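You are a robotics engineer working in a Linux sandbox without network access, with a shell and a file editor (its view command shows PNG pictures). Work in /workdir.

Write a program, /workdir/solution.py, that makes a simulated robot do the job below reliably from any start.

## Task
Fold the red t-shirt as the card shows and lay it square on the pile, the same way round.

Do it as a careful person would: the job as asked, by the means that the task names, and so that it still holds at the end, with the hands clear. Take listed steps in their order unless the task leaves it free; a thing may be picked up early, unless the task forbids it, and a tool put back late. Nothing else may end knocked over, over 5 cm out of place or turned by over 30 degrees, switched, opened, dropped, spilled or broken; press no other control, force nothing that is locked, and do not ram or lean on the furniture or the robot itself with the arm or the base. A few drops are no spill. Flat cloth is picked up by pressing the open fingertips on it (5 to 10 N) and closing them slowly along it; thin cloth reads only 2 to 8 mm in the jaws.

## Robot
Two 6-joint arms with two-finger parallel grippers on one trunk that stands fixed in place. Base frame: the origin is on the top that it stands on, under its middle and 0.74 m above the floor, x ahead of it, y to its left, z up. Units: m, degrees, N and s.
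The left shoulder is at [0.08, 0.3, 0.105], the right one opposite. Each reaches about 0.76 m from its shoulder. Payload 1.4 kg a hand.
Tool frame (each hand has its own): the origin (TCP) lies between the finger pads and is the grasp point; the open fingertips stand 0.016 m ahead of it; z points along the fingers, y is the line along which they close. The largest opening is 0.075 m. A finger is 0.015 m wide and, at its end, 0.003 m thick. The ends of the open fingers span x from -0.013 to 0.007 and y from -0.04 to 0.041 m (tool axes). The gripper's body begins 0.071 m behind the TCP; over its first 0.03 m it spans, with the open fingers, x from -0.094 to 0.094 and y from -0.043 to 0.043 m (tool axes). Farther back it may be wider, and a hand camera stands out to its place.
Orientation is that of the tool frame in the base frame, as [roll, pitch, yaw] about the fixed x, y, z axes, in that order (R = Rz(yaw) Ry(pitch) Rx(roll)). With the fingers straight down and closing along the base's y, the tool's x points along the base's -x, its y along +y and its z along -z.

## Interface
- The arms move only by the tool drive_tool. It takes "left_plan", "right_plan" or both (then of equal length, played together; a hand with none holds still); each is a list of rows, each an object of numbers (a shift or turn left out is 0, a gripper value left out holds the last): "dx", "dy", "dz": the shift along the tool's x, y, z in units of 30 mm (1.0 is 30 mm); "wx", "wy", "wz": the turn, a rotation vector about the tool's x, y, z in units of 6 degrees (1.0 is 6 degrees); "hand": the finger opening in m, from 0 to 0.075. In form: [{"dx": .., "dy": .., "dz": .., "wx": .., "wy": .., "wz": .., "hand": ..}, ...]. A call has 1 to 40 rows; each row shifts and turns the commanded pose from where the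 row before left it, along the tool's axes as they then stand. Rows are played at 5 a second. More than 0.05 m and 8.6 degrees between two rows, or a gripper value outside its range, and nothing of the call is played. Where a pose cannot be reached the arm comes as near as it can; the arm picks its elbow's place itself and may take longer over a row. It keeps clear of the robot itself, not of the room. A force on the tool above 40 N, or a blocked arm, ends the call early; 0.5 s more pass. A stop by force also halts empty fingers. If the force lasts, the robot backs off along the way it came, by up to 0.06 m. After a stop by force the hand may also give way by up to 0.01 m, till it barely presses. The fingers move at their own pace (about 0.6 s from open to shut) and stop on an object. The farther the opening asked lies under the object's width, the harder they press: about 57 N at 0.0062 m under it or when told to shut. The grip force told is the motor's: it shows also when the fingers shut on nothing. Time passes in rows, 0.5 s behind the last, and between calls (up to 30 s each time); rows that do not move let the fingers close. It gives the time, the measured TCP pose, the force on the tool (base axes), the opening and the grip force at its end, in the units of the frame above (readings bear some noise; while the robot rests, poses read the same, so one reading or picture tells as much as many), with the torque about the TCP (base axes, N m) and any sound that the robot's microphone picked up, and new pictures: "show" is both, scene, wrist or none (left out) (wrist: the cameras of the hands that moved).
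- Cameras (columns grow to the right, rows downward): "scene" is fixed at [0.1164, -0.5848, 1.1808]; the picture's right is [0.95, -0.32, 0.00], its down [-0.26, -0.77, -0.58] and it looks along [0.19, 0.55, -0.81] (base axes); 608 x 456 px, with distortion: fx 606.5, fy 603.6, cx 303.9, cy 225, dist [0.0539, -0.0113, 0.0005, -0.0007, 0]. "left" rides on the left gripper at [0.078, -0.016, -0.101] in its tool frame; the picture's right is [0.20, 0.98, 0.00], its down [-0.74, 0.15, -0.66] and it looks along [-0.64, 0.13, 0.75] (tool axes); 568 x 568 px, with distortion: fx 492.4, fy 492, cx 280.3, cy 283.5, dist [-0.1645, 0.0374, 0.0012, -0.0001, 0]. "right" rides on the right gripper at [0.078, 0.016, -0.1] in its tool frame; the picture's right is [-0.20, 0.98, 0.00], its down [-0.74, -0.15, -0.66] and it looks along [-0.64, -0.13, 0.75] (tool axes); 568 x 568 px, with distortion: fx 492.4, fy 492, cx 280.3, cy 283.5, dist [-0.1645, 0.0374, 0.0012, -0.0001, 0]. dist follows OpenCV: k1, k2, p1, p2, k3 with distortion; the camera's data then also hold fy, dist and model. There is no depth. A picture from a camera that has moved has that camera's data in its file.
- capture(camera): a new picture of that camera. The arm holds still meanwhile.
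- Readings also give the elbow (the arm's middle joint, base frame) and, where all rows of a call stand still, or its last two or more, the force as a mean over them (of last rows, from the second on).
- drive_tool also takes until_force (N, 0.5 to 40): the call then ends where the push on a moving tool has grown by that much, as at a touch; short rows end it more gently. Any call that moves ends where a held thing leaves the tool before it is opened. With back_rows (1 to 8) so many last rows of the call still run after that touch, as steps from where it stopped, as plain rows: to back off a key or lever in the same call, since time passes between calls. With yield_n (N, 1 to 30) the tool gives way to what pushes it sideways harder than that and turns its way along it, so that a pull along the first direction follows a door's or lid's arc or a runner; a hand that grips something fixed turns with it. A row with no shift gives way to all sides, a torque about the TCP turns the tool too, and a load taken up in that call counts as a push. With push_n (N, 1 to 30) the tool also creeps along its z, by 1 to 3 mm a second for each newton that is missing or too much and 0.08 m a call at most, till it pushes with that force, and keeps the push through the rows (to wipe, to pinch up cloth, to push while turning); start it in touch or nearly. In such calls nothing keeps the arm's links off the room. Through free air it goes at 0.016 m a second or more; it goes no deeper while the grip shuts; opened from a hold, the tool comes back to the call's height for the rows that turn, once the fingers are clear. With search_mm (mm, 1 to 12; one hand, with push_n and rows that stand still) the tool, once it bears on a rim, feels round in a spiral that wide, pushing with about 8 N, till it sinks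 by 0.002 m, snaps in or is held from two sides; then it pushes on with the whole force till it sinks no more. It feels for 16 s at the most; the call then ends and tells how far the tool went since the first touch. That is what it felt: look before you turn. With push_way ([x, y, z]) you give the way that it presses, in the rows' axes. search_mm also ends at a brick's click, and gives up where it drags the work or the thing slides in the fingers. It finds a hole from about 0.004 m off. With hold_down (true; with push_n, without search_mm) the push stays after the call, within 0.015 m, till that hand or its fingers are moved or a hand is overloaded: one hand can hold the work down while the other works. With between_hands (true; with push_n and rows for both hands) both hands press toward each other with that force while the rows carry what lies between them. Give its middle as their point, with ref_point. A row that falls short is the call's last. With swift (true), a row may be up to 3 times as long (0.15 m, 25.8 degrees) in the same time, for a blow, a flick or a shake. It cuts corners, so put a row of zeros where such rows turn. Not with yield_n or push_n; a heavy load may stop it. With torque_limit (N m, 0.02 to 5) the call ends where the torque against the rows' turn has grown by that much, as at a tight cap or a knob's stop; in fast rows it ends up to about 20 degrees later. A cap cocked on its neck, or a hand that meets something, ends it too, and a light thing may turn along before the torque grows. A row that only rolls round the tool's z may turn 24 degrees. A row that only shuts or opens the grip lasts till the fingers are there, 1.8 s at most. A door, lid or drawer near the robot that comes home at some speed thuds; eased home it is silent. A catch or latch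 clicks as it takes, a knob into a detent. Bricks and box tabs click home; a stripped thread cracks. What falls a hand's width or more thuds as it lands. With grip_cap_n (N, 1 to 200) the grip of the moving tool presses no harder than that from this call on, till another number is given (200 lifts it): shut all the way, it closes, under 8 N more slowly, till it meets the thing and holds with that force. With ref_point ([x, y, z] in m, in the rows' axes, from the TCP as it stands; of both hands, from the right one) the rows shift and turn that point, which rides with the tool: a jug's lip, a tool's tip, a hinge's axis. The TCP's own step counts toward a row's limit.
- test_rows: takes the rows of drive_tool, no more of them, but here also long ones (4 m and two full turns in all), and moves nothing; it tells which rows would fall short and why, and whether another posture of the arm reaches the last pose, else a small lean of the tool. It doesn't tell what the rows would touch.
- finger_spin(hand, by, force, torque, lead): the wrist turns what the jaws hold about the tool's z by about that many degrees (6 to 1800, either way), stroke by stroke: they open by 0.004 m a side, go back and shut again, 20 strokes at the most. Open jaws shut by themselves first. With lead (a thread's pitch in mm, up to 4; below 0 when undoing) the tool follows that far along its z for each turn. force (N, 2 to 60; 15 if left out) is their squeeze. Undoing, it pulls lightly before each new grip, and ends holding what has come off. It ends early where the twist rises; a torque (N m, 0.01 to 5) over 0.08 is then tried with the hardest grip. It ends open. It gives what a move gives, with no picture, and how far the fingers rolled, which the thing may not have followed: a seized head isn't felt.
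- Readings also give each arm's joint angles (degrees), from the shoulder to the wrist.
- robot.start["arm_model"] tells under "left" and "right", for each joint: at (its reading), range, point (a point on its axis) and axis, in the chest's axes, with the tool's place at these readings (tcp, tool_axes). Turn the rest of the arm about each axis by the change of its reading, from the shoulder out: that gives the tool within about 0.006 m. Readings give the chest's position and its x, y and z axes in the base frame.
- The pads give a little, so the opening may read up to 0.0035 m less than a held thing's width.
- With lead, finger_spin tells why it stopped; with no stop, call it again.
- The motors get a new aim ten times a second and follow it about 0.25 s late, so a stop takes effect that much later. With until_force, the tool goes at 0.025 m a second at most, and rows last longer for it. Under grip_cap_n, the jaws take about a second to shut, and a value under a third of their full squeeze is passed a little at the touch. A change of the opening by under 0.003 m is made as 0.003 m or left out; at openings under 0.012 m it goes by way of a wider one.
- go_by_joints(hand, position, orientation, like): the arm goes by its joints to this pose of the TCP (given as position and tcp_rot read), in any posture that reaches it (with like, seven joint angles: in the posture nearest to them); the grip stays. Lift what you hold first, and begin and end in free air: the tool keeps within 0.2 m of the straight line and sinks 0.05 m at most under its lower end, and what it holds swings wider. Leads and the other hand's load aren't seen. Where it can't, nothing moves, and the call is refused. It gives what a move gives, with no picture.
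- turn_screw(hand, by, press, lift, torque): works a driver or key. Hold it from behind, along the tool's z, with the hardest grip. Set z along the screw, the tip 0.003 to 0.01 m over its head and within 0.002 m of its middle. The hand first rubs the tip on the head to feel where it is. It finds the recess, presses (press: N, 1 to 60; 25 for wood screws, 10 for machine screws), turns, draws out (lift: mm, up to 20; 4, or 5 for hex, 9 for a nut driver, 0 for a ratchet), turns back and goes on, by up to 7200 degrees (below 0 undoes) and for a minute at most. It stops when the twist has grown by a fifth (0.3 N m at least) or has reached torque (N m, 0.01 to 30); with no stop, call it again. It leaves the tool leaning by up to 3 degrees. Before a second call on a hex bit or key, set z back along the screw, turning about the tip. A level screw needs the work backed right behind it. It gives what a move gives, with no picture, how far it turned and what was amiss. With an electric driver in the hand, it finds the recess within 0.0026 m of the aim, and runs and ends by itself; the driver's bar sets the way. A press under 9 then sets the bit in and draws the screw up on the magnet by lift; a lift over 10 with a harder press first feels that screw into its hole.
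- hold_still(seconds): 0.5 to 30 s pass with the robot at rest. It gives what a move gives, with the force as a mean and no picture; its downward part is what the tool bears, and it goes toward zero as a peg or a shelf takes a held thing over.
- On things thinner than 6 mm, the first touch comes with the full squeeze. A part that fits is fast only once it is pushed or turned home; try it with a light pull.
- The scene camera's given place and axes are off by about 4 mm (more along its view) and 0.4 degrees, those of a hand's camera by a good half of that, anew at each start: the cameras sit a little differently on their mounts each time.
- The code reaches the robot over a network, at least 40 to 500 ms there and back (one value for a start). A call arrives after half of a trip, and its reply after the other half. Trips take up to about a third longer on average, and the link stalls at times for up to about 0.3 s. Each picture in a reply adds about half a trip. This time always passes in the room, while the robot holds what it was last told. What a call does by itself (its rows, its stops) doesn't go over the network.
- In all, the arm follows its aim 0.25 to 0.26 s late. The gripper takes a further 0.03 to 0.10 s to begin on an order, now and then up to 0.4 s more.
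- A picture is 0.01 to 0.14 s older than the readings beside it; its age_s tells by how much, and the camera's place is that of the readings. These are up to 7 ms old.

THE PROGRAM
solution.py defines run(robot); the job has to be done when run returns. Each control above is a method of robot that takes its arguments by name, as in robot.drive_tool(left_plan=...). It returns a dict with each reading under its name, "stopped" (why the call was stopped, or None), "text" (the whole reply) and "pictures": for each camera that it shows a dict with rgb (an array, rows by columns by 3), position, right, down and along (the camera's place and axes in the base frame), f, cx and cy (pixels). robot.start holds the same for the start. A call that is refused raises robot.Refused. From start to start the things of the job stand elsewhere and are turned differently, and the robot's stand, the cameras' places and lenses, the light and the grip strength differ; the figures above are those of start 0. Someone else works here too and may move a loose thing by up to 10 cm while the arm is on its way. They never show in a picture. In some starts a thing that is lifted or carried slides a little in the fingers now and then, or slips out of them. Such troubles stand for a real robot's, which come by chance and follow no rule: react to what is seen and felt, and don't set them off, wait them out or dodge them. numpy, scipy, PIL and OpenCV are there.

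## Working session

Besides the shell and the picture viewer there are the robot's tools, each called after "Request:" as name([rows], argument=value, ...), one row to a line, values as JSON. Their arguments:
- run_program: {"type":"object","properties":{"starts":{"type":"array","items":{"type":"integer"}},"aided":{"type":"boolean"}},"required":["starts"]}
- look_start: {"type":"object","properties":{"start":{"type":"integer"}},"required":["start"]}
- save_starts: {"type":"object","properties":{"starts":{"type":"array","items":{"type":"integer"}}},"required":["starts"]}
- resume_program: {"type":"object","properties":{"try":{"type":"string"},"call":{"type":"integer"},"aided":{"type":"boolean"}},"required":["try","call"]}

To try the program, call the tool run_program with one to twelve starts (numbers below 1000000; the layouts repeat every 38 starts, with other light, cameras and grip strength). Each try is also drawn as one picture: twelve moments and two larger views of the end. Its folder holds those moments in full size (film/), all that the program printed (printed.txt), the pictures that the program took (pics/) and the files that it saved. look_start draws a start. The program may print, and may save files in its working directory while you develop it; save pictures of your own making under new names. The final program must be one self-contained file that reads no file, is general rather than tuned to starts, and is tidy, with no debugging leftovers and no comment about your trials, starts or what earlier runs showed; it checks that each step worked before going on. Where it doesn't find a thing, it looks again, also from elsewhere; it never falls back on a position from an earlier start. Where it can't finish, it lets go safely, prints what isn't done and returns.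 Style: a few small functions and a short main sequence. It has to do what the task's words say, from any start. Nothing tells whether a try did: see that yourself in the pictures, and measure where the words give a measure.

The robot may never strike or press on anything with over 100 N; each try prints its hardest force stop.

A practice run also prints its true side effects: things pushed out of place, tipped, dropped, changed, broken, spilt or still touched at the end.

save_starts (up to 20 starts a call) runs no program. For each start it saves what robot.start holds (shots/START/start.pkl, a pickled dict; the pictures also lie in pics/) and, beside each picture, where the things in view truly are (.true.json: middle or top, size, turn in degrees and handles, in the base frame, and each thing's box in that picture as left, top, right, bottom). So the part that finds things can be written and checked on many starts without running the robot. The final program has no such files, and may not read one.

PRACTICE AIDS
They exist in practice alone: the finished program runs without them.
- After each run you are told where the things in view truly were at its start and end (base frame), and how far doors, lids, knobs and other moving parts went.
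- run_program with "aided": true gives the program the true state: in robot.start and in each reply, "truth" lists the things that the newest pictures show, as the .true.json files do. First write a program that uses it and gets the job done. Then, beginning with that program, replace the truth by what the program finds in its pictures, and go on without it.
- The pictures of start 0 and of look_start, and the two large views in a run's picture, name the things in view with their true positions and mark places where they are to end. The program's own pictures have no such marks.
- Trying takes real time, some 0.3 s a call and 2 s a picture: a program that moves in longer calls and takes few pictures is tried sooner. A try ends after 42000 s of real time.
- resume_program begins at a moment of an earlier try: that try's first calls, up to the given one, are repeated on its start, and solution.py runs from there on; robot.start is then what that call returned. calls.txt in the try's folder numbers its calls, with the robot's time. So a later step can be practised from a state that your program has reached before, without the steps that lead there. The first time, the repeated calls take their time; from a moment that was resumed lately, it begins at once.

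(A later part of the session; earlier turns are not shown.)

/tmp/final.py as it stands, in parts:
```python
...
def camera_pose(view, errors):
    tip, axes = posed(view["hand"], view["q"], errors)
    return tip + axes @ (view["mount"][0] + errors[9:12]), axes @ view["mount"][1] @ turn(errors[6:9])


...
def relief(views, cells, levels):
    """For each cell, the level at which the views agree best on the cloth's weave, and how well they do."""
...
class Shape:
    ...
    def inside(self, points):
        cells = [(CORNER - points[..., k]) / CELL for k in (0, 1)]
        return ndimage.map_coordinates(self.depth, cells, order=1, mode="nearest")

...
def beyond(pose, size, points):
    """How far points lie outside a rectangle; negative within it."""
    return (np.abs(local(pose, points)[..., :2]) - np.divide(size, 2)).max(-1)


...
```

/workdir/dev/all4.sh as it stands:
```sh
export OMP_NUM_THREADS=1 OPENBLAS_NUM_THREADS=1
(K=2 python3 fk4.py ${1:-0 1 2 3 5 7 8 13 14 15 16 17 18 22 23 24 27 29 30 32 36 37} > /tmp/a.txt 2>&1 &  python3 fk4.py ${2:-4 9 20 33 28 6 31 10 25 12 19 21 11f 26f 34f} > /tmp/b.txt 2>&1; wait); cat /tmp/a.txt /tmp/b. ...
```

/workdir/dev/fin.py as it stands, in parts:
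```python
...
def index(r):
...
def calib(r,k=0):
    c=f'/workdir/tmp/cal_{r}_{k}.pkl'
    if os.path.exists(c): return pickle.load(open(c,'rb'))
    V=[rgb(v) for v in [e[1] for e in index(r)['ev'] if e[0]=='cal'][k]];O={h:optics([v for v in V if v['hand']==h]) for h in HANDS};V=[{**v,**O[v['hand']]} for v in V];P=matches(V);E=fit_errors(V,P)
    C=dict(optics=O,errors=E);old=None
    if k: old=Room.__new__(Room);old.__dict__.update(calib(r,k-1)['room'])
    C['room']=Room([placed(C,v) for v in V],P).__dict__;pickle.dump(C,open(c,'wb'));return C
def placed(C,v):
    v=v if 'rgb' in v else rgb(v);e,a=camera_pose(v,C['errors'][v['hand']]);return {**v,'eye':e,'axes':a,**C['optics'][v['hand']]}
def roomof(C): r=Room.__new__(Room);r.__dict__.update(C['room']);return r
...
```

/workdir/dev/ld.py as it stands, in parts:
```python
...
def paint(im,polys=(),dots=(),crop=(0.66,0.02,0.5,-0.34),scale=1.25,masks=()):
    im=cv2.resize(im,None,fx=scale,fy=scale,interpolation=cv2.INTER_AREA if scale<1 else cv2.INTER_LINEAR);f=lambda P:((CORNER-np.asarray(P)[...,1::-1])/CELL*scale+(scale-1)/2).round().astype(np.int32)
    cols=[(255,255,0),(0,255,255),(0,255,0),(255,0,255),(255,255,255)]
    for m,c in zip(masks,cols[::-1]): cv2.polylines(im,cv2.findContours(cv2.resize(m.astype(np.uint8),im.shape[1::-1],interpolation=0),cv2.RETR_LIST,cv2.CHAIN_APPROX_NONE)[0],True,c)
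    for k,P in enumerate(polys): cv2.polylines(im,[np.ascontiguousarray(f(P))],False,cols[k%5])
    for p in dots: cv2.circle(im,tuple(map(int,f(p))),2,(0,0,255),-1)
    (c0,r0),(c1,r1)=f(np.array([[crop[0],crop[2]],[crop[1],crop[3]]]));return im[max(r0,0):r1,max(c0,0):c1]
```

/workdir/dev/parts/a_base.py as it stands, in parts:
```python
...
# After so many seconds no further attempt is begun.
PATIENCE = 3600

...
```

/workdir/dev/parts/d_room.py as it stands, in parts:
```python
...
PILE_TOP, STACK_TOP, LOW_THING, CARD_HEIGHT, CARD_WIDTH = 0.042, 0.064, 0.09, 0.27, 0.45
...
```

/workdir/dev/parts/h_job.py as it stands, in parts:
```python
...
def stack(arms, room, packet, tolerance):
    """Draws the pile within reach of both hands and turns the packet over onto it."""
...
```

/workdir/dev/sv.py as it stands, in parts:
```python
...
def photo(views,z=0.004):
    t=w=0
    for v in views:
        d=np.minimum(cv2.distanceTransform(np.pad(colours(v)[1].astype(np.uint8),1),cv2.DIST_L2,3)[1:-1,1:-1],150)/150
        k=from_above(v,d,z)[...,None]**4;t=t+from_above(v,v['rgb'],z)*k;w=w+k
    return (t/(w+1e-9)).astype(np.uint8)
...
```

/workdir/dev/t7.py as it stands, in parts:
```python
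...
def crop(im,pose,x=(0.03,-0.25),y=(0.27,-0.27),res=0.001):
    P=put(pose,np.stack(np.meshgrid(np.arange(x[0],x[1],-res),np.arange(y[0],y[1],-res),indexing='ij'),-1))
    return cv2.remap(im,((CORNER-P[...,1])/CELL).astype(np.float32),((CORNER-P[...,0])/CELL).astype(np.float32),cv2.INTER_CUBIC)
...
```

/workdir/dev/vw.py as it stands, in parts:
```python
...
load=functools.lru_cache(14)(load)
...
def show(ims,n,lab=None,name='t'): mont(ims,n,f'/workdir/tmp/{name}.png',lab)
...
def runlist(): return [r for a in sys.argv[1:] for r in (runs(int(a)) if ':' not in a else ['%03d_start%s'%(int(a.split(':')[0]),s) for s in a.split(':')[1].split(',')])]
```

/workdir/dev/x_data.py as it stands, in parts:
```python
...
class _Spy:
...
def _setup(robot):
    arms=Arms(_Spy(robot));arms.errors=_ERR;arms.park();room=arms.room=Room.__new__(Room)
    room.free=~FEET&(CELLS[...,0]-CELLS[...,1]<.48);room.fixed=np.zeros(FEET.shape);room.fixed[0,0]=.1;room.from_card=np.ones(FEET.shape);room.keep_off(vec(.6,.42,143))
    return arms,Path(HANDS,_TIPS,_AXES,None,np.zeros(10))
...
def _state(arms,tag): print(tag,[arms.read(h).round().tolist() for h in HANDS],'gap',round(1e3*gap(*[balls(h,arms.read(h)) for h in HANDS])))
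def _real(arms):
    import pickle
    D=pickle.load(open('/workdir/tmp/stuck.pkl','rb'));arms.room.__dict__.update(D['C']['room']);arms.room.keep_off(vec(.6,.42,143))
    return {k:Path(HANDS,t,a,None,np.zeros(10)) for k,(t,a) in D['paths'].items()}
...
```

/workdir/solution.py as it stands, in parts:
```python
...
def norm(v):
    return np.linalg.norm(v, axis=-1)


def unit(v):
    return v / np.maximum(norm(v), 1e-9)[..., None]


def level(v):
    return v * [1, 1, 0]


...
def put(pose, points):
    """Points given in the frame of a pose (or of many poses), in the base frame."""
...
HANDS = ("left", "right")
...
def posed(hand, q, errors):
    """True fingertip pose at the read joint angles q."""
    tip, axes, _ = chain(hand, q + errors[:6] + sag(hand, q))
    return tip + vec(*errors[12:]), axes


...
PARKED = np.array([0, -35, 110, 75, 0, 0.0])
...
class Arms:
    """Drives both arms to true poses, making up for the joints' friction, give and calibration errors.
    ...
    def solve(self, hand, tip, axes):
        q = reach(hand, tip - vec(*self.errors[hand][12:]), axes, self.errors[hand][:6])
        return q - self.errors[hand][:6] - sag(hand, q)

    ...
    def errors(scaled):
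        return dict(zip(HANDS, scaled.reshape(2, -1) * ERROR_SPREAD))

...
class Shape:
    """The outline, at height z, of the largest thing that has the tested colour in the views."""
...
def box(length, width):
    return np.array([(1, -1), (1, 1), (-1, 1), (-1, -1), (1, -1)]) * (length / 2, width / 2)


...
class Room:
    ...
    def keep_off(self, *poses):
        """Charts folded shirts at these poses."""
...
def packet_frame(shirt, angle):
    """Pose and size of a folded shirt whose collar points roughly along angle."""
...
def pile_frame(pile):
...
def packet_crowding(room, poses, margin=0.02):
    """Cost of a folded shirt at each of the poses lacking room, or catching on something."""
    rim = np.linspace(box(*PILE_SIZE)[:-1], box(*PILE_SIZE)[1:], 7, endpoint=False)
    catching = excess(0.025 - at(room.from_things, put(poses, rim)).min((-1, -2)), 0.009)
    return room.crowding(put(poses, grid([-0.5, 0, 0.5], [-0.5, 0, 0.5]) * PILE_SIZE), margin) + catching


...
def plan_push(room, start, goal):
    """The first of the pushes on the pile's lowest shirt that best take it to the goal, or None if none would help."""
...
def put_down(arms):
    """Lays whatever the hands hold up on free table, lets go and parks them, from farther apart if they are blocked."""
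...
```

```bash
cd /workdir/dev; cp old1/solution_053.py ../solution.py; export OMP_NUM_THREADS=1; cat > u10.py <<'EOF'
from fin import *
np.set_printoptions(suppress=True,linewidth=200)
for r in runlist():
    C=calib(r);ev=index(r)['ev'];room=roomof(C);ones=[v for k,V in ev if k=='one' for v in V]
    home=pile_frame(Shape([placed(C,v) for v in ones[:3]],is_blue,.035,.1));print(r,'home',(home*[1e3,1e3,1]).round())
    last=max(i for i,e in enumerate(ev) if e[0]=='grip');room.keep_off();dock=None
    for k,V in ev[last+1:]:
        for W in ([V[:3]] if dock is None else [])+[V[-4:-1] if V is not ev[-1][1] else V[:3]]:
            try: p,s=packet_frame(Shape([placed(C,v) for v in W],is_red,.054,.1),home[2]+15)
            except Exception as e: print(len(V),'none');continue
            dock=p if dock is None else dock;goal=home+.01*unit(level(home-dock));m=plan_push(room,p,goal)
            print(W[0]['n'],len(V),(p*[1e3,1e3,1]).round(),(s*1e3).round(),'to goal',round(1e3*norm(level(p-goal))),m and (m.end*[1e3,1e3,1]).round(),'crowd',packet_crowding(room,np.array([p,home,goal])).round(1))
    show([paint(np.dstack([255*room.free,255*(room.fixed>0),0*room.free]).astype(np.uint8),[put(q,box(.22,.18)) for q in (home,p,dock)],crop=(.8,0,.85,-.1),scale=1)],1,[r],'t')
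EOF
time python3 u10.py 53:320
```

```text
053_start320 home [438. 418. 136.]
289 13 [368. 140. 177.] [219. 170.] to goal 297 [375. 236. 174.] crowd [0. 0. 0.]
300 13 [366. 140. 176.] [212. 171.] to goal 297 [375. 236. 173.] crowd [0. 0. 0.]
1 none
1 none
1 none
1 none
332 9 [370. 141. 177.] [220. 175.] to goal 296 [382. 248. 171.] crowd [0. 0. 0.]
353 13 [368. 141. 178.] [223. 174.] to goal 296 [378. 249. 171.] crowd [0. 0. 0.]
369 4 [392. 240. 161.] [223. 170.] to goal 195 [431. 353. 161.] crowd [0. 0. 0.]
383 4 [427. 342. 152.] [222. 169.] to goal 87 [466. 416. 152.] crowd [0. 0. 0.]
402 7 [474. 409. 144.] [217. 168.] to goal 38 None crowd [0. 0. 0.]
1 none
1 none
real	0m5.038s
user	0m5.016s
sys	0m0.116s
```

View /workdir/runs/053_start320/film.png

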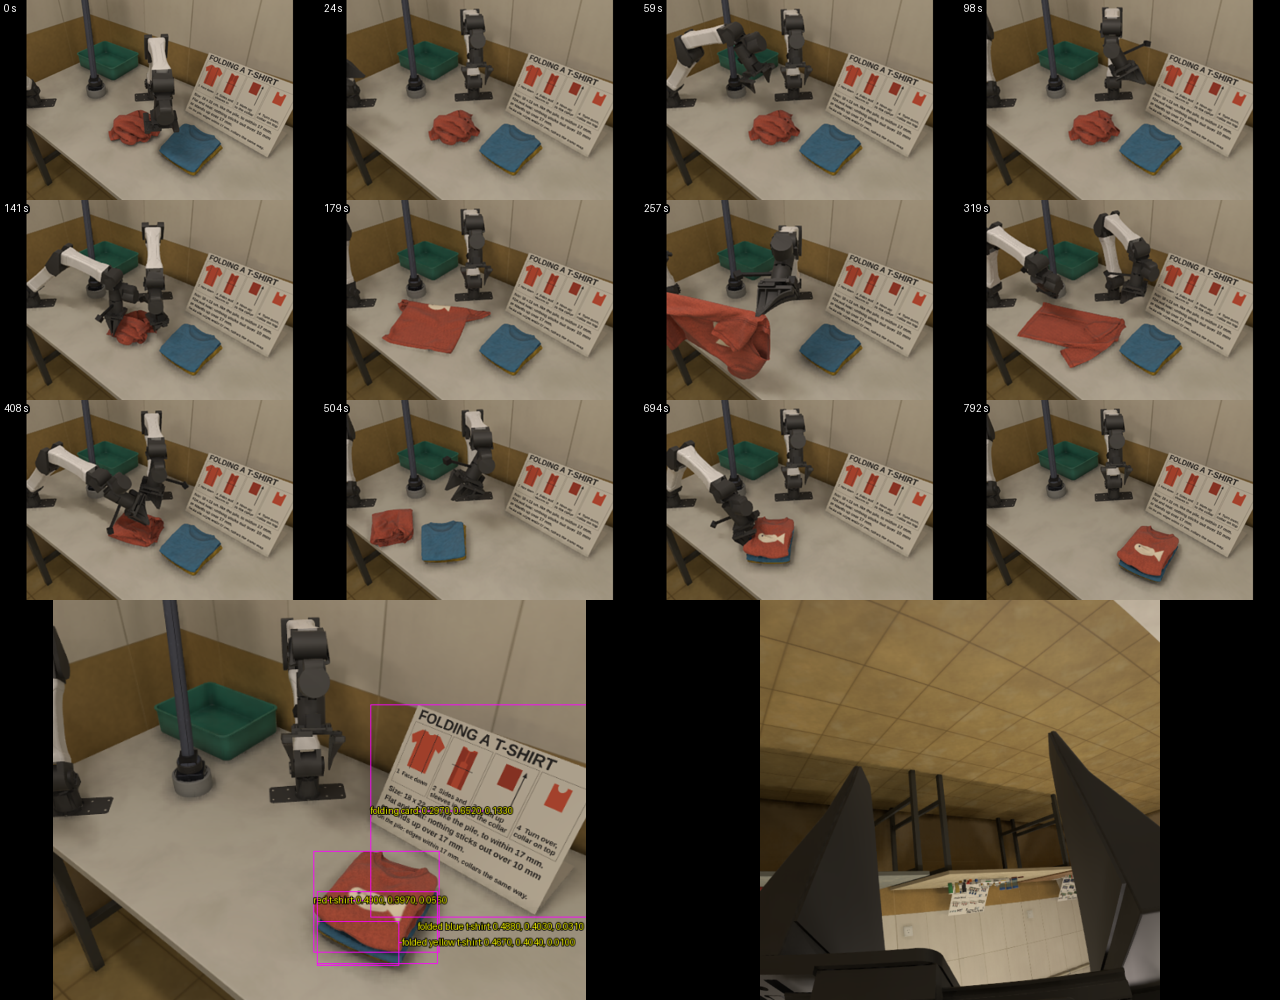

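```bash
cd /workdir/dev; sed -i 's/^PATIENCE = 3600/PATIENCE = 2700/' parts/a_base.py; timeout 400 bash all4.sh "31 14 20" "26f 22 25"; cat parts/*.py > ../solution.py; rm -rf old1/parts_060; cp -r parts old1/parts_060; cd ..; python3 -m py_compile solution.py; awk 'length>120' solution.py | wc -l; diff dev/old1/solution_053.py solution.py | grep '^>'
```

```text
 31 3T0.15,0 23 11 L0.41 9 8 1 14 0 0T0.14,20 140F p 0 p 0 end 15 4 
 14 6T0.09,0 11 12 L0.41 11 11 1 20 0 0T0.18,20 100F p 0 p 0 end 12 2 
 20 19 9 L0.37 4 4 1 25 0 1T0.39,0 112F p 0 p 0 p 0 p 0 end 9 -2 
 26f 13 9 L0.41 5 1 18 0 0T0.44,30 108F p 0 p 0 p 0 p 0 end 3 0 | ARMS4:press -5 | ARMS4:pinch -5 
 22 8 12 L0.41 4 3 2 14 0 2T0.27,20 103F p 0 p 0 p 0 end 2 -1 
 25 3T0.13,0 9 9 L0.41 8 6 1 17 0 0T0.16,19 130F p 0 p 0 end 12 5 
0
> PATIENCE = 2700
> # How high and how far apart the hands are before they go down to the cloth.
> HOVER, APART = 0.09, 0.19
> def parted(tips, width):
>     """The fingertips' places moved at least a width apart, and clear of the trunk."""
>     wide = narrowed(tips, max(norm(tips[0] - tips[-1]), width))
>     return wide + unit(level(wide)) * np.maximum(0.12 - norm(level(wide)), 0)[:, None]
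> 
> 
>     tips = np.r_[[parted(tips[0], APART) + HOVER * UP], tips, [out, out + 0.07 * UP]]
> def draw_back(arms, height, width):
>     """Opens the hands, and raises and parts them until they are at least so high and so far apart."""
>     tips, axes = zip(*map(arms.pose, HANDS))
>     raised = np.maximum(tips, [-np.inf, -np.inf, height])
>     arms.go(Step(dict.fromkeys(HANDS), 0.04),
>             *[Step(dict(zip(HANDS, zip(goals, axes))), speed=0.15) for goals in (raised, parted(raised, width))])
> 
> 
>     """Lays whatever the hands hold up on free table, lets go and parks them, from farther apart if they are blocked."""
>     for more in (0, 0.05, 0.1):
>         with suppress(Failed):
>             draw_back(arms, HOVER + more, APART + more)
>         with suppress(Failed):
>             arms.park()
>             break
```

```bash
cd /workdir/dev; export OMP_NUM_THREADS=1; python3 - <<'EOF'
from fin import *
st=pickle.load(open('/workdir/shots/318/start.pkl','rb'));A=Arms(type('R',(),dict(start=st)));A.errors=calib('053_start318')['errors']
Q=[(h,PARKED) for h in HANDS]+[(v['hand'],v['q']) for r in ('053_start318','053_start315') for k,V in index(r)['ev'] for v in V]
d=np.array([np.abs(A.solve(h,*posed(h,q,A.errors[h]))-q).max() for h,q in Q]);print(d[:2].round(1),len(d),np.percentile(d,[50,99,100]).round(1))
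EOF
cp ../solution.py old1/solution_060.py; cat x_data.py >> ../solution.py; cat >> ../solution.py <<'EOF'
def run(robot):
    arms=Arms(_Spy(robot));put_down(arms);_state(arms,'no room yet')
    arms,path=_setup(type('R',(),dict(start=arms.reply,Refused=robot.Refused,drive_tool=staticmethod(robot.drive_tool),go_by_joints=staticmethod(robot.go_by_joints))));_real(arms);arms.robot.on=True;put_down(arms);_state(arms,'from parked')
EOF
```

```text
[2.9 2. ] 527 [0.  3.1 3.8]
```

Request:
resume_program(try="053_start318", call=1)

```text
start 318: the program ran to its end; ended at 14 s after 9 calls; force stops 0; side effects: none; picture: runs/060_start318/film.png
truly, at the start (base frame, m): red t-shirt middle [0.273, 0.052, 0.028], its own corners (two of the hem, then the upper outer ends) [[0.28, -0.013, 0.002], [0.351, 0.045, 0.002], [0.365, 0.084, 0.001], [0.213, -0.019, 0.001]], the middle of its top edge [0.256, 0.153, 0.002], 21% lying open; folded blue t-shirt middle [0.502, 0.303, 0.031], turned 53.0 degrees; folded yellow t-shirt middle [0.493, 0.314, 0.01], turned 51.0 degrees; folding card middle [0.352, 0.616, 0.133], turned 56.0 degrees
truly, at the end (base frame, m): red t-shirt middle [0.273, 0.052, 0.028], its own corners (two of the hem, then the upper outer ends) [[0.28, -0.013, 0.002], [0.351, 0.045, 0.002], [0.365, 0.084, 0.001], [0.213, -0.019, 0.001]], the middle of its top edge [0.256, 0.153, 0.002], 21% lying open; folded blue t-shirt middle [0.502, 0.303, 0.031], turned 53.0 degrees; folded yellow t-shirt middle [0.493, 0.314, 0.01], turned 51.0 degrees; folding card middle [0.352, 0.616, 0.133], turned 56.0 degrees
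no room yet [[-0.0, -36.0, 111.0, 74.0, 0.0, -0.0], [0.0, -36.0, 111.0, 74.0, -0.0, -0.0]] gap 489
   3 [[0.234, 0.3, 0.209], [0.236, -0.3, 0.213]]  
   2 [[0.23, 0.3, 0.214], [0.23, -0.3, 0.216]]  
   J left [[0.23, 0.3, 0.215], [0.23, -0.3, 0.216]] None
   J right [[0.23, 0.3, 0.215], [0.229, -0.3, 0.214]] None
from parked [[0.0, -36.0, 110.0, 75.0, -0.0, -0.0], [-0.0, -36.0, 110.0, 75.0, 0.0, 0.0]] gap 487
```

```bash
cd /workdir; cp dev/old1/solution_060.py solution.py; cmp solution.py <(cat dev/parts/*.py) && grep -c "^def run" solution.py
```

```text
1
```

Request:
run_program(starts=[324,325,326,327,328,329,330,331,332,333], aided=false)

```text
start 324: the program ran to its end; ended at 1048 s after 483 calls; force stops 0; side effects: none; picture: runs/061_start324/film.png
truly, at the start (base frame, m): red t-shirt middle [0.283, 0.213, 0.028], its own corners (two of the hem, then the upper outer ends) [[0.323, 0.161, 0.002], [0.353, 0.248, 0.002], [0.345, 0.288, 0.001], [0.269, 0.121, 0.001]], the middle of its top edge [0.216, 0.29, 0.002], 20% lying open; folded blue t-shirt middle [0.558, 0.541, 0.031], turned 72.0 degrees; folded yellow t-shirt middle [0.553, 0.554, 0.01], turned 70.0 degrees; folding card middle [0.28, 0.715, 0.133], turned 49.0 degrees
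truly, at the end (base frame, m): red t-shirt middle [0.578, 0.534, 0.055], its own corners (two of the hem, then the upper outer ends) [[0.485, 0.497, 0.047], [0.525, 0.586, 0.045], [0.542, 0.507, 0.061], [0.556, 0.587, 0.058]], the middle of its top edge [0.449, 0.564, 0.042], 28% lying open; folding card middle [0.28, 0.715, 0.133], turned 49.0 degrees; folded yellow t-shirt middle [0.554, 0.536, 0.01], turned 76.0 degrees
Letting go: the first side is not folded in straight
The shirt is folded and lies on the pile.

start 325: the program ran to its end; ended at 1026 s after 441 calls; force stops 0; side effects: none; picture: runs/061_start325/film.png
truly, at the start (base frame, m): red t-shirt middle [0.285, 0.151, 0.028], its own corners (two of the hem, then the upper outer ends) [[0.29, 0.086, 0.002], [0.362, 0.143, 0.002], [0.376, 0.181, 0.001], [0.223, 0.081, 0.001]], the middle of its top edge [0.269, 0.252, 0.002], 20% lying open; folded blue t-shirt middle [0.622, 0.426, 0.031], turned 48.0 degrees; folded yellow t-shirt middle [0.617, 0.439, 0.01], turned 46.0 degrees; folding card middle [0.411, 0.644, 0.133], turned 30.0 degrees
truly, at the end (base frame, m): red t-shirt middle [0.641, 0.416, 0.056], its own corners (two of the hem, then the upper outer ends) [[0.538, 0.448, 0.049], [0.627, 0.472, 0.043], [0.56, 0.419, 0.061], [0.638, 0.437, 0.05]], the middle of its top edge [0.534, 0.493, 0.043], 27% lying open; folding card middle [0.411, 0.644, 0.133], turned 30.0 degrees
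Looking again: the hands cannot make the next move
The shirt is folded and lies on the pile.

start 326: the program ran to its end; ended at 825 s after 360 calls; force stops 0; side effects: none; picture: runs/061_start326/film.png
truly, at the start (base frame, m): red t-shirt middle [0.316, 0.189, 0.028], its own corners (two of the hem, then the upper outer ends) [[0.367, 0.148, 0.002], [0.375, 0.239, 0.002], [0.357, 0.276, 0.001], [0.324, 0.096, 0.001]], the middle of its top edge [0.232, 0.247, 0.002], 20% lying open; folded blue t-shirt middle [0.604, 0.353, 0.031], turned 46.0 degrees; folded yellow t-shirt middle [0.602, 0.366, 0.01], turned 43.0 degrees; folding card middle [0.42, 0.71, 0.133], turned 27.0 degrees
truly, at the end (base frame, m): red t-shirt middle [0.608, 0.342, 0.055], its own corners (two of the hem, then the upper outer ends) [[0.522, 0.4, 0.047], [0.594, 0.434, 0.043], [0.526, 0.33, 0.061], [0.63, 0.384, 0.052]], the middle of its top edge [0.514, 0.417, 0.044], 27% lying open; folded yellow t-shirt middle [0.589, 0.363, 0.01], turned 41.0 degrees; folded blue t-shirt middle [0.608, 0.363, 0.031], turned 36.0 degrees
The shirt is folded and lies on the pile.

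start 327: the program ran to its end; ended at 792 s after 342 calls; force stops 0; side effects: none; picture: runs/061_start327/film.png
truly, at the start (base frame, m): red t-shirt middle [0.378, 0.148, 0.028], its own corners (two of the hem, then the upper outer ends) [[0.394, 0.084, 0.002], [0.455, 0.153, 0.002], [0.463, 0.193, 0.001], [0.329, 0.068, 0.001]], the middle of its top edge [0.345, 0.244, 0.002], 21% lying open; folded blue t-shirt middle [0.557, 0.324, 0.031], turned 45.0 degrees; folded yellow t-shirt middle [0.555, 0.338, 0.01], turned 43.0 degrees; folding card middle [0.298, 0.615, 0.133], turned 56.0 degrees
truly, at the end (base frame, m): red t-shirt middle [0.583, 0.302, 0.055], its own corners (two of the hem, then the upper outer ends) [[0.483, 0.313, 0.044], [0.546, 0.354, 0.05], [0.501, 0.305, 0.065], [0.605, 0.34, 0.057]], the middle of its top edge [0.491, 0.389, 0.043], 28% lying open; folding card middle [0.298, 0.615, 0.133], turned 56.0 degrees; folded yellow t-shirt middle [0.556, 0.313, 0.01], turned 49.0 degrees; folded blue t-shirt middle [0.574, 0.308, 0.031], turned 49.0 degrees
The shirt is folded and lies on the pile.

start 328: the program ran to its end; ended at 778 s after 371 calls; force stops 0; side effects: none; picture: runs/061_start328/film.png
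truly, at the start (base frame, m): red t-shirt middle [0.349, 0.151, 0.028], its own corners (two of the hem, then the upper outer ends) [[0.387, 0.097, 0.002], [0.42, 0.183, 0.002], [0.414, 0.223, 0.001], [0.331, 0.059, 0.001]], the middle of its top edge [0.285, 0.23, 0.002], 20% lying open; folded blue t-shirt middle [0.559, 0.368, 0.031], turned 68.0 degrees; folded yellow t-shirt middle [0.553, 0.38, 0.01], turned 66.0 degrees; folding card middle [0.301, 0.589, 0.133], turned 47.0 degrees
truly, at the end (base frame, m): red t-shirt middle [0.574, 0.354, 0.055], its own corners (two of the hem, then the upper outer ends) [[0.468, 0.338, 0.044], [0.537, 0.436, 0.045], [0.506, 0.328, 0.061], [0.58, 0.396, 0.058]], the middle of its top edge [0.461, 0.403, 0.043], 27% lying open; folding card middle [0.301, 0.589, 0.133], turned 47.0 degrees; folded blue t-shirt middle [0.55, 0.371, 0.031], turned 69.0 degrees; folded yellow t-shirt middle [0.538, 0.369, 0.01], turned 68.0 degrees
The shirt is folded and lies on the pile.

start 329: the program ran to its end; ended at 2060 s after 926 calls; force stops 0; side effects: none; picture: runs/061_start329/film.png
truly, at the start (base frame, m): red t-shirt middle [0.274, 0.04, 0.028], its own corners (two of the hem, then the upper outer ends) [[0.297, -0.021, 0.002], [0.35, 0.054, 0.002], [0.353, 0.095, 0.001], [0.234, -0.045, 0.001]], the middle of its top edge [0.23, 0.132, 0.002], 20% lying open; folded blue t-shirt middle [0.483, 0.264, 0.031], turned 35.0 degrees; folded yellow t-shirt middle [0.487, 0.28, 0.01], turned 33.0 degrees; folding card middle [0.288, 0.573, 0.133], turned 32.0 degrees
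truly, at the end (base frame, m): red t-shirt middle [0.499, 0.241, 0.056], its own corners (two of the hem, then the upper outer ends) [[0.426, 0.264, 0.043], [0.498, 0.306, 0.046], [0.414, 0.243, 0.06], [0.457, 0.249, 0.056]], the middle of its top edge [0.418, 0.331, 0.043], 26% lying open; folding card middle [0.288, 0.573, 0.133], turned 32.0 degrees; folded blue t-shirt middle [0.488, 0.264, 0.031], turned 37.0 degrees; folded yellow t-shirt middle [0.48, 0.271, 0.01], turned 38.0 degrees
Letting go: the folded shirt is not square or not of the pile's size
Looking again: the shirt seems to have been moved
Looking again: the fingers shut on no cloth
Looking again: the fingers shut on no cloth
Looking again: the fingers shut on no cloth
Letting go: the first side is not folded in straight
The shirt is folded and lies on the pile.

start 330: the program ran to its end; ended at 1269 s after 579 calls; force stops 0; side effects: none; picture: runs/061_start330/film.png
truly, at the start (base frame, m): red t-shirt middle [0.231, -0.242, 0.028], its own corners (two of the hem, then the upper outer ends) [[0.166, -0.233, 0.002], [0.206, -0.315, 0.002], [0.239, -0.338, 0.001], [0.176, -0.166, 0.001]], the middle of its top edge [0.332, -0.25, 0.002], 21% lying open; wash basket middle [0.545, 0.32, 0.043], turned -88.0 degrees; folding card middle [0.56, -0.577, 0.133], turned -87.0 degrees; folded blue t-shirt middle [0.202, -0.588, 0.031], turned -109.0 degrees; folded yellow t-shirt middle [0.208, -0.596, 0.01], turned -112.0 degrees
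truly, at the end (base frame, m): red t-shirt middle [0.198, -0.602, 0.055], its own corners (two of the hem, then the upper outer ends) [[0.296, -0.593, 0.045], [0.222, -0.679, 0.043], [0.23, -0.569, 0.057], [0.224, -0.678, 0.065]], the middle of its top edge [0.308, -0.651, 0.043], 27% lying open; folded blue t-shirt middle [0.228, -0.603, 0.031], turned -113.0 degrees; folded yellow t-shirt middle [0.239, -0.599, 0.01], turned -112.0 degrees; wash basket middle [0.545, 0.32, 0.043], turned -88.0 degrees; folding card middle [0.56, -0.577, 0.133], turned -87.0 degrees
Letting go: the first side is not folded in straight
The shirt is folded and lies on the pile.

start 331: the program ran to its end; ended at 1780 s after 819 calls; force stops 0; side effects: none; picture: runs/061_start331/film.png
truly, at the start (base frame, m): red t-shirt middle [0.329, 0.203, 0.028], its own corners (two of the hem, then the upper outer ends) [[0.382, 0.163, 0.002], [0.387, 0.255, 0.002], [0.368, 0.291, 0.001], [0.341, 0.11, 0.001]], the middle of its top edge [0.244, 0.258, 0.002], 21% lying open; folded blue t-shirt middle [0.56, 0.385, 0.031], turned 65.0 degrees; folded yellow t-shirt middle [0.552, 0.396, 0.01], turned 63.0 degrees; folding card middle [0.316, 0.619, 0.133], turned 29.0 degrees
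truly, at the end (base frame, m): red t-shirt middle [0.571, 0.374, 0.055], its own corners (two of the hem, then the upper outer ends) [[0.456, 0.387, 0.057], [0.547, 0.468, 0.064], [0.497, 0.34, 0.057], [0.579, 0.4, 0.054]], the middle of its top edge [0.457, 0.407, 0.043], 27% lying open; folding card middle [0.316, 0.619, 0.133], turned 29.0 degrees; folded blue t-shirt middle [0.553, 0.387, 0.031], turned 62.0 degrees; folded yellow t-shirt middle [0.539, 0.386, 0.01], turned 62.0 degrees
Letting go: the shirt does not lie square on the pile
Looking again: the hands cannot make the next move
Looking again: the hands cannot make the next move
The shirt is folded and lies on the pile.

start 332: the program ran to its end; ended at 3021 s after 1310 calls; force stops 0; side effects: none; picture: runs/061_start332/film.png
truly, at the start (base frame, m): red t-shirt middle [0.227, 0.023, 0.028], its own corners (two of the hem, then the upper outer ends) [[0.252, -0.038, 0.002], [0.303, 0.038, 0.002], [0.305, 0.079, 0.001], [0.189, -0.063, 0.001]], the middle of its top edge [0.182, 0.114, 0.002], 21% lying open; folded blue t-shirt middle [0.393, 0.276, 0.031], turned 68.0 degrees; folded yellow t-shirt middle [0.386, 0.288, 0.01], turned 65.0 degrees; folding card middle [0.314, 0.612, 0.133], turned 47.0 degrees
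truly, at the end (base frame, m): red t-shirt middle [0.427, 0.273, 0.057], its own corners (two of the hem, then the upper outer ends) [[0.339, 0.263, 0.043], [0.382, 0.348, 0.043], [0.351, 0.234, 0.064], [0.425, 0.322, 0.055]], the middle of its top edge [0.315, 0.319, 0.036], 26% lying open; folded blue t-shirt middle [0.429, 0.27, 0.031], turned 74.0 degrees; folded yellow t-shirt middle [0.411, 0.272, 0.01], turned 74.0 degrees; folding card middle [0.314, 0.612, 0.133], turned 47.0 degrees
Letting go: a folded shirt would not slide into place
Letting go: the shirt on the pile is not neat
The shirt is folded and lies on the pile.

start 333: the program ran to its end; ended at 1922 s after 809 calls; force stops 0; side effects: none; picture: runs/061_start333/film.png
truly, at the start (base frame, m): red t-shirt middle [0.239, 0.098, 0.028], its own corners (two of the hem, then the upper outer ends) [[0.25, 0.033, 0.002], [0.317, 0.096, 0.002], [0.329, 0.135, 0.001], [0.183, 0.024, 0.001]], the middle of its top edge [0.216, 0.198, 0.002], 21% lying open; folded blue t-shirt middle [0.449, 0.421, 0.031], turned 25.0 degrees; folded yellow t-shirt middle [0.451, 0.431, 0.01], turned 22.0 degrees; folding card middle [0.274, 0.631, 0.133], turned 45.0 degrees
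truly, at the end (base frame, m): red t-shirt middle [0.461, 0.431, 0.056], its own corners (two of the hem, then the upper outer ends) [[0.411, 0.491, 0.044], [0.505, 0.506, 0.043], [0.403, 0.482, 0.058], [0.455, 0.458, 0.049]], the middle of its top edge [0.451, 0.553, 0.043], 26% lying open; folded blue t-shirt middle [0.454, 0.436, 0.031], turned 19.0 degrees; folded yellow t-shirt middle [0.447, 0.425, 0.01], turned 23.0 degrees; folding card middle [0.274, 0.631, 0.133], turned 45.0 degrees
Letting go: the shirt does not lie square on the pile
The shirt is folded and lies on the pile.
```

Request:
save_starts(starts=[324,325,326,327,328,329,330,331,332,333])

```text
shots/324: start.pkl, pics/000_scene.true.json, pics/000_right.true.json, pics/000_left.true.json
shots/325: start.pkl, pics/000_scene.true.json, pics/000_right.true.json, pics/000_left.true.json
shots/326: start.pkl, pics/000_scene.true.json, pics/000_right.true.json, pics/000_left.true.json
shots/327: start.pkl, pics/000_scene.true.json, pics/000_right.true.json, pics/000_left.true.json
shots/328: start.pkl, pics/000_scene.true.json, pics/000_right.true.json, pics/000_left.true.json
shots/329: start.pkl, pics/000_scene.true.json, pics/000_right.true.json, pics/000_left.true.json
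shots/330: start.pkl, pics/000_scene.true.json, pics/000_right.true.json, pics/000_left.true.json
shots/331: start.pkl, pics/000_scene.true.json, pics/000_right.true.json, pics/000_left.true.json
shots/332: start.pkl, pics/000_scene.true.json, pics/000_right.true.json, pics/000_left.true.json
shots/333: start.pkl, pics/000_scene.true.json, pics/000_right.true.json, pics/000_left.true.json
```

```bash
cd /workdir/dev; export OMP_NUM_THREADS=1 OPENBLAS_NUM_THREADS=1; (O=ta timeout 280 python3 u7.py 61:324,325,326,327,328,329 > /tmp/a.txt 2>&1 & O=tb timeout 280 python3 u7.py 61:330,331,332,333 > /tmp/b.txt 2>&1; wait); cat /tmp/a.txt /tmp/b.txt | sed 's/after.*ov/ov/' | tr -s ' '; python3 -c "
import cv2,numpy as np
a,b=[cv2.imread('/workdir/tmp/t%s.png'%k) for k in 'ab'];cv2.imwrite('/workdir/tmp/t.png',np.vstack([a,b]))"; ls ../runs/061_start324/film | tr '\n' ' '
```

```text
324 412 before [208. 182.] ov [7. 8.] 5 size [233. 178.] out 5 collar 9 bound 18
325 320 before [202. 186.] ov [-9. 10.] 8 size [233. 181.] out 9 collar 13 bound 17
326 294 before [201. 176.] ov [-6. 14.] 7 size [216. 183.] out 6 collar 18 bound 16
327 288 before [214. 172.] ov [-2. -4.] -5 size [228. 179.] out 6 collar 6 bound 14
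328 273 before [207. 177.] ov [-10. 10.] -4 size [224. 176.] out 7 collar 5 bound 13
329 295 before [198. 175.] after [185. 168.] rel [-18. -0.] 6
329 859 before [211. 170.] ov [-14. 9.] 3 size [225. 175.] out 9 collar 7 bound 16
330 490 before [214. 179.] ov [-10. -4.] -1 size [222. 184.] out 9 collar 0 bound 11
331 353 before [210. 185.] after [228. 177.] rel [ 3. 13.] 1
331 745 before [204. 188.] ov [-7. 4.] 4 size [215. 196.] out 8 collar 14 bound 20
332 313 before [211. 179.] ov [2. 8.] 0 size [219. 192.] out 6 collar 8 bound 18
332 872 before [201. 189.] after [202. 206.] rel [-12. 0.] 5 failed
332 1281 before [201. 175.] ov [13. -9.] -5 size [220. 173.] out 7 collar 13 bound 18
333 285 before [205. 175.] ov [3. 2.] 4 size [207. 201.] out 9 collar 19 bound 24
333 752 before [200. 174.] ov [ 3. -11.] -9 size [221. 179.] out 8 collar 16 bound 18
00_0s.png 01_35s.png 02_58s.png 03_131s.png 04_192s.png 05_244s.png 06_357s.png 07_442s.png 08_619s.png 09_851s.png 10_945s.png 11_1048s.png 
```

View /workdir/tmp/t.png

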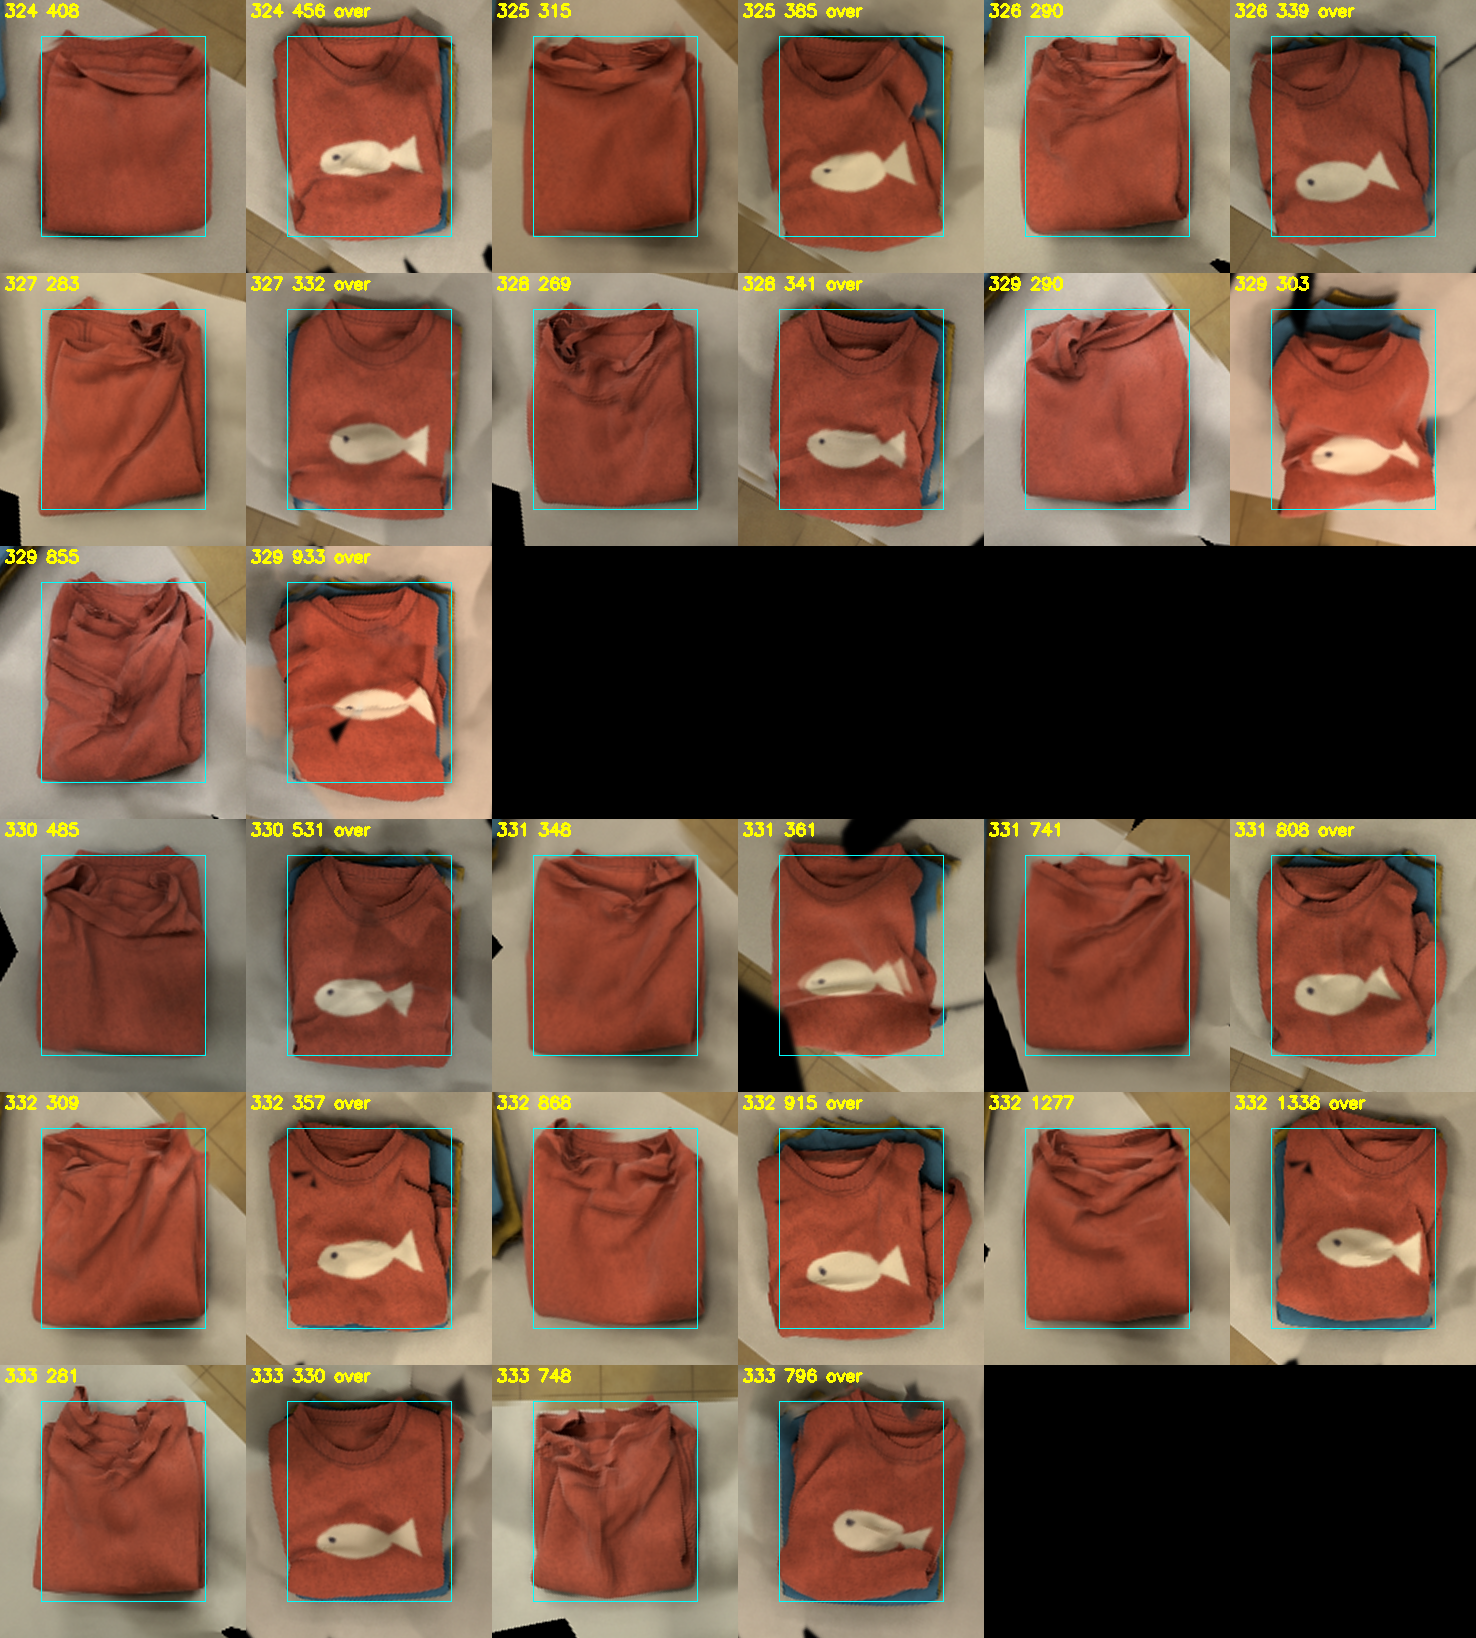

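```bash
cd /workdir/dev; export OMP_NUM_THREADS=2; cat > u11.py <<'EOF'
from fin import *
np.set_printoptions(suppress=True,linewidth=200);ims=[];side=[];lab=[]
for r in runlist():
    C=calib(r);ev=index(r)['ev'];ones=[v for k,V in ev if k=='one' for v in V];eye=lambda v:camera_pose(v,C['errors'][v['hand']])[0]
    home=pile_frame(Shape([placed(C,v) for v in ones[:3]],is_blue,.035,.1))
    j=max(j for j in range(len(ones)-2) if ones[j+2]['n']-ones[j]['n']==2 and all(eye(v)[2]>.27 for v in ones[j:j+3]));V=[placed(C,v) for v in ones[j:j+3]]
    sh=Shape(V,is_red,.054,.1);p,s=packet_frame(sh,home[2])
    cells=put(p,np.stack(np.meshgrid(np.arange(-.12,.12,.001),np.arange(-.1,.1,.001)),-1));H,sure=relief(V,cells,PILE_TOP+np.arange(0,.06,.002));ok=(sure>.2)&(sh.inside(cells)>.012);B=cv2.GaussianBlur((H-PILE_TOP)*ok,(0,0),3)
    print(r[-3:],(s*1e3).round(),'out',round(1e3*beyond(p,s,sh.rim).max()),'height median/max',round(1e3*np.median(H[ok]-PILE_TOP)),round(1e3*B.max()),'pats after',len(ones)-j-3)
    ims.append(cv2.resize(crop(photo(V,.058,12),p,(.15,-.15),(.15,-.15),.001),(300,300)));lab.append(r[-3:])
    f=cv2.imread(sorted(glob.glob(f'/workdir/runs/{r}/film/*.png'))[-1])[...,::-1];F=f.astype(float);m=(F[...,0]>1.9*F[...,1])&(F[...,0]>60);l,n=ndimage.label(m);y,x=ndimage.center_of_mass(l==np.bincount(l[m]).argmax())
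    side.append(cv2.resize(cv2.getRectSubPix(np.ascontiguousarray(f),(170,170),(x,y)),(300,300),interpolation=cv2.INTER_CUBIC))
show(ims[:5]+side[:5]+ims[5:]+side[5:],5,lab[:5]*2+lab[5:]*2,'t')
EOF
python3 u11.py 61:324,325,326,327,328,329,330,331,332,333; sed -i 's/last=max(i for i,e in enumerate(ev) if e\[0\]==.grip.)/last=max(i for i,e in enumerate(ev) if e[0]=="grip" and e[1][0]["n"]<320);ev=[e for e in ev if e[1][0]["n"]<520]/' u10.py; sed -i "s/,1,\[r\],'t')/,1,[r],'t3')/" u10.py; python3 u10.py 61:332 | grep -v none
```

```text
324 [226. 167.] out 7 height median/max 20 30 pats after 1
325 [219. 172.] out 10 height median/max 26 43 pats after 5
326 [205. 173.] out 17 height median/max 22 39 pats after 6
327 [217. 169.] out 7 height median/max 16 48 pats after 2
328 [213. 164.] out 16 height median/max 20 36 pats after 3
329 [214. 158.] out 5 height median/max 20 36 pats after 3
330 [203. 179.] out 8 height median/max 24 34 pats after 3
331 [206. 179.] out 9 height median/max 24 37 pats after 3
332 [219. 166.] out 10 height median/max 20 30 pats after 0
333 [203. 172.] out 10 height median/max 20 38 pats after 2
061_start332 home [395. 275. 159.]
322 12 [383. 141. 174.] [205. 174.] to goal 145 [393. 224. 171.] crowd [0. 0. 0.]
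331 12 [385. 142. 173.] [195. 180.] to goal 144 [398. 237. 173.] crowd [0. 0. 0.]
368 12 [384. 142. 174.] [210. 175.] to goal 144 [396. 237. 172.] crowd [0. 0. 0.]
384 5 [405. 222. 162.] [216. 177.] to goal 64 [386. 165. 162.] crowd [0. 0. 0.]
400 5 [388. 166. 162.] [214. 175.] to goal 119 [402. 225. 171.] crowd [0. 0. 0.]
417 5 [410. 224. 163.] [215. 176.] to goal 63 [400. 189. 165.] crowd [0. 0. 0.]
434 5 [394. 166. 162.] [214. 176.] to goal 119 [408. 224. 171.] crowd [0. 0. 0.]
450 5 [415. 222. 160.] [214. 176.] to goal 66 [399. 176. 160.] crowd [0. 0. 0.]
466 5 [404. 174. 162.] [214. 176.] to goal 111 [415. 221. 170.] crowd [0. 0. 0.]
482 4 [433. 249. 161.] [215. 179.] to goal 51 [413. 193. 161.] crowd [0. 0. 0.]
497 5 [407. 165. 161.] [216. 176.] to goal 121 [400. 142. 163.] crowd [0. 0. 0.]
515 5 [401. 139. 161.] [213. 177.] to goal 146 [423. 232. 172.] crowd [0. 0. 0.]
```

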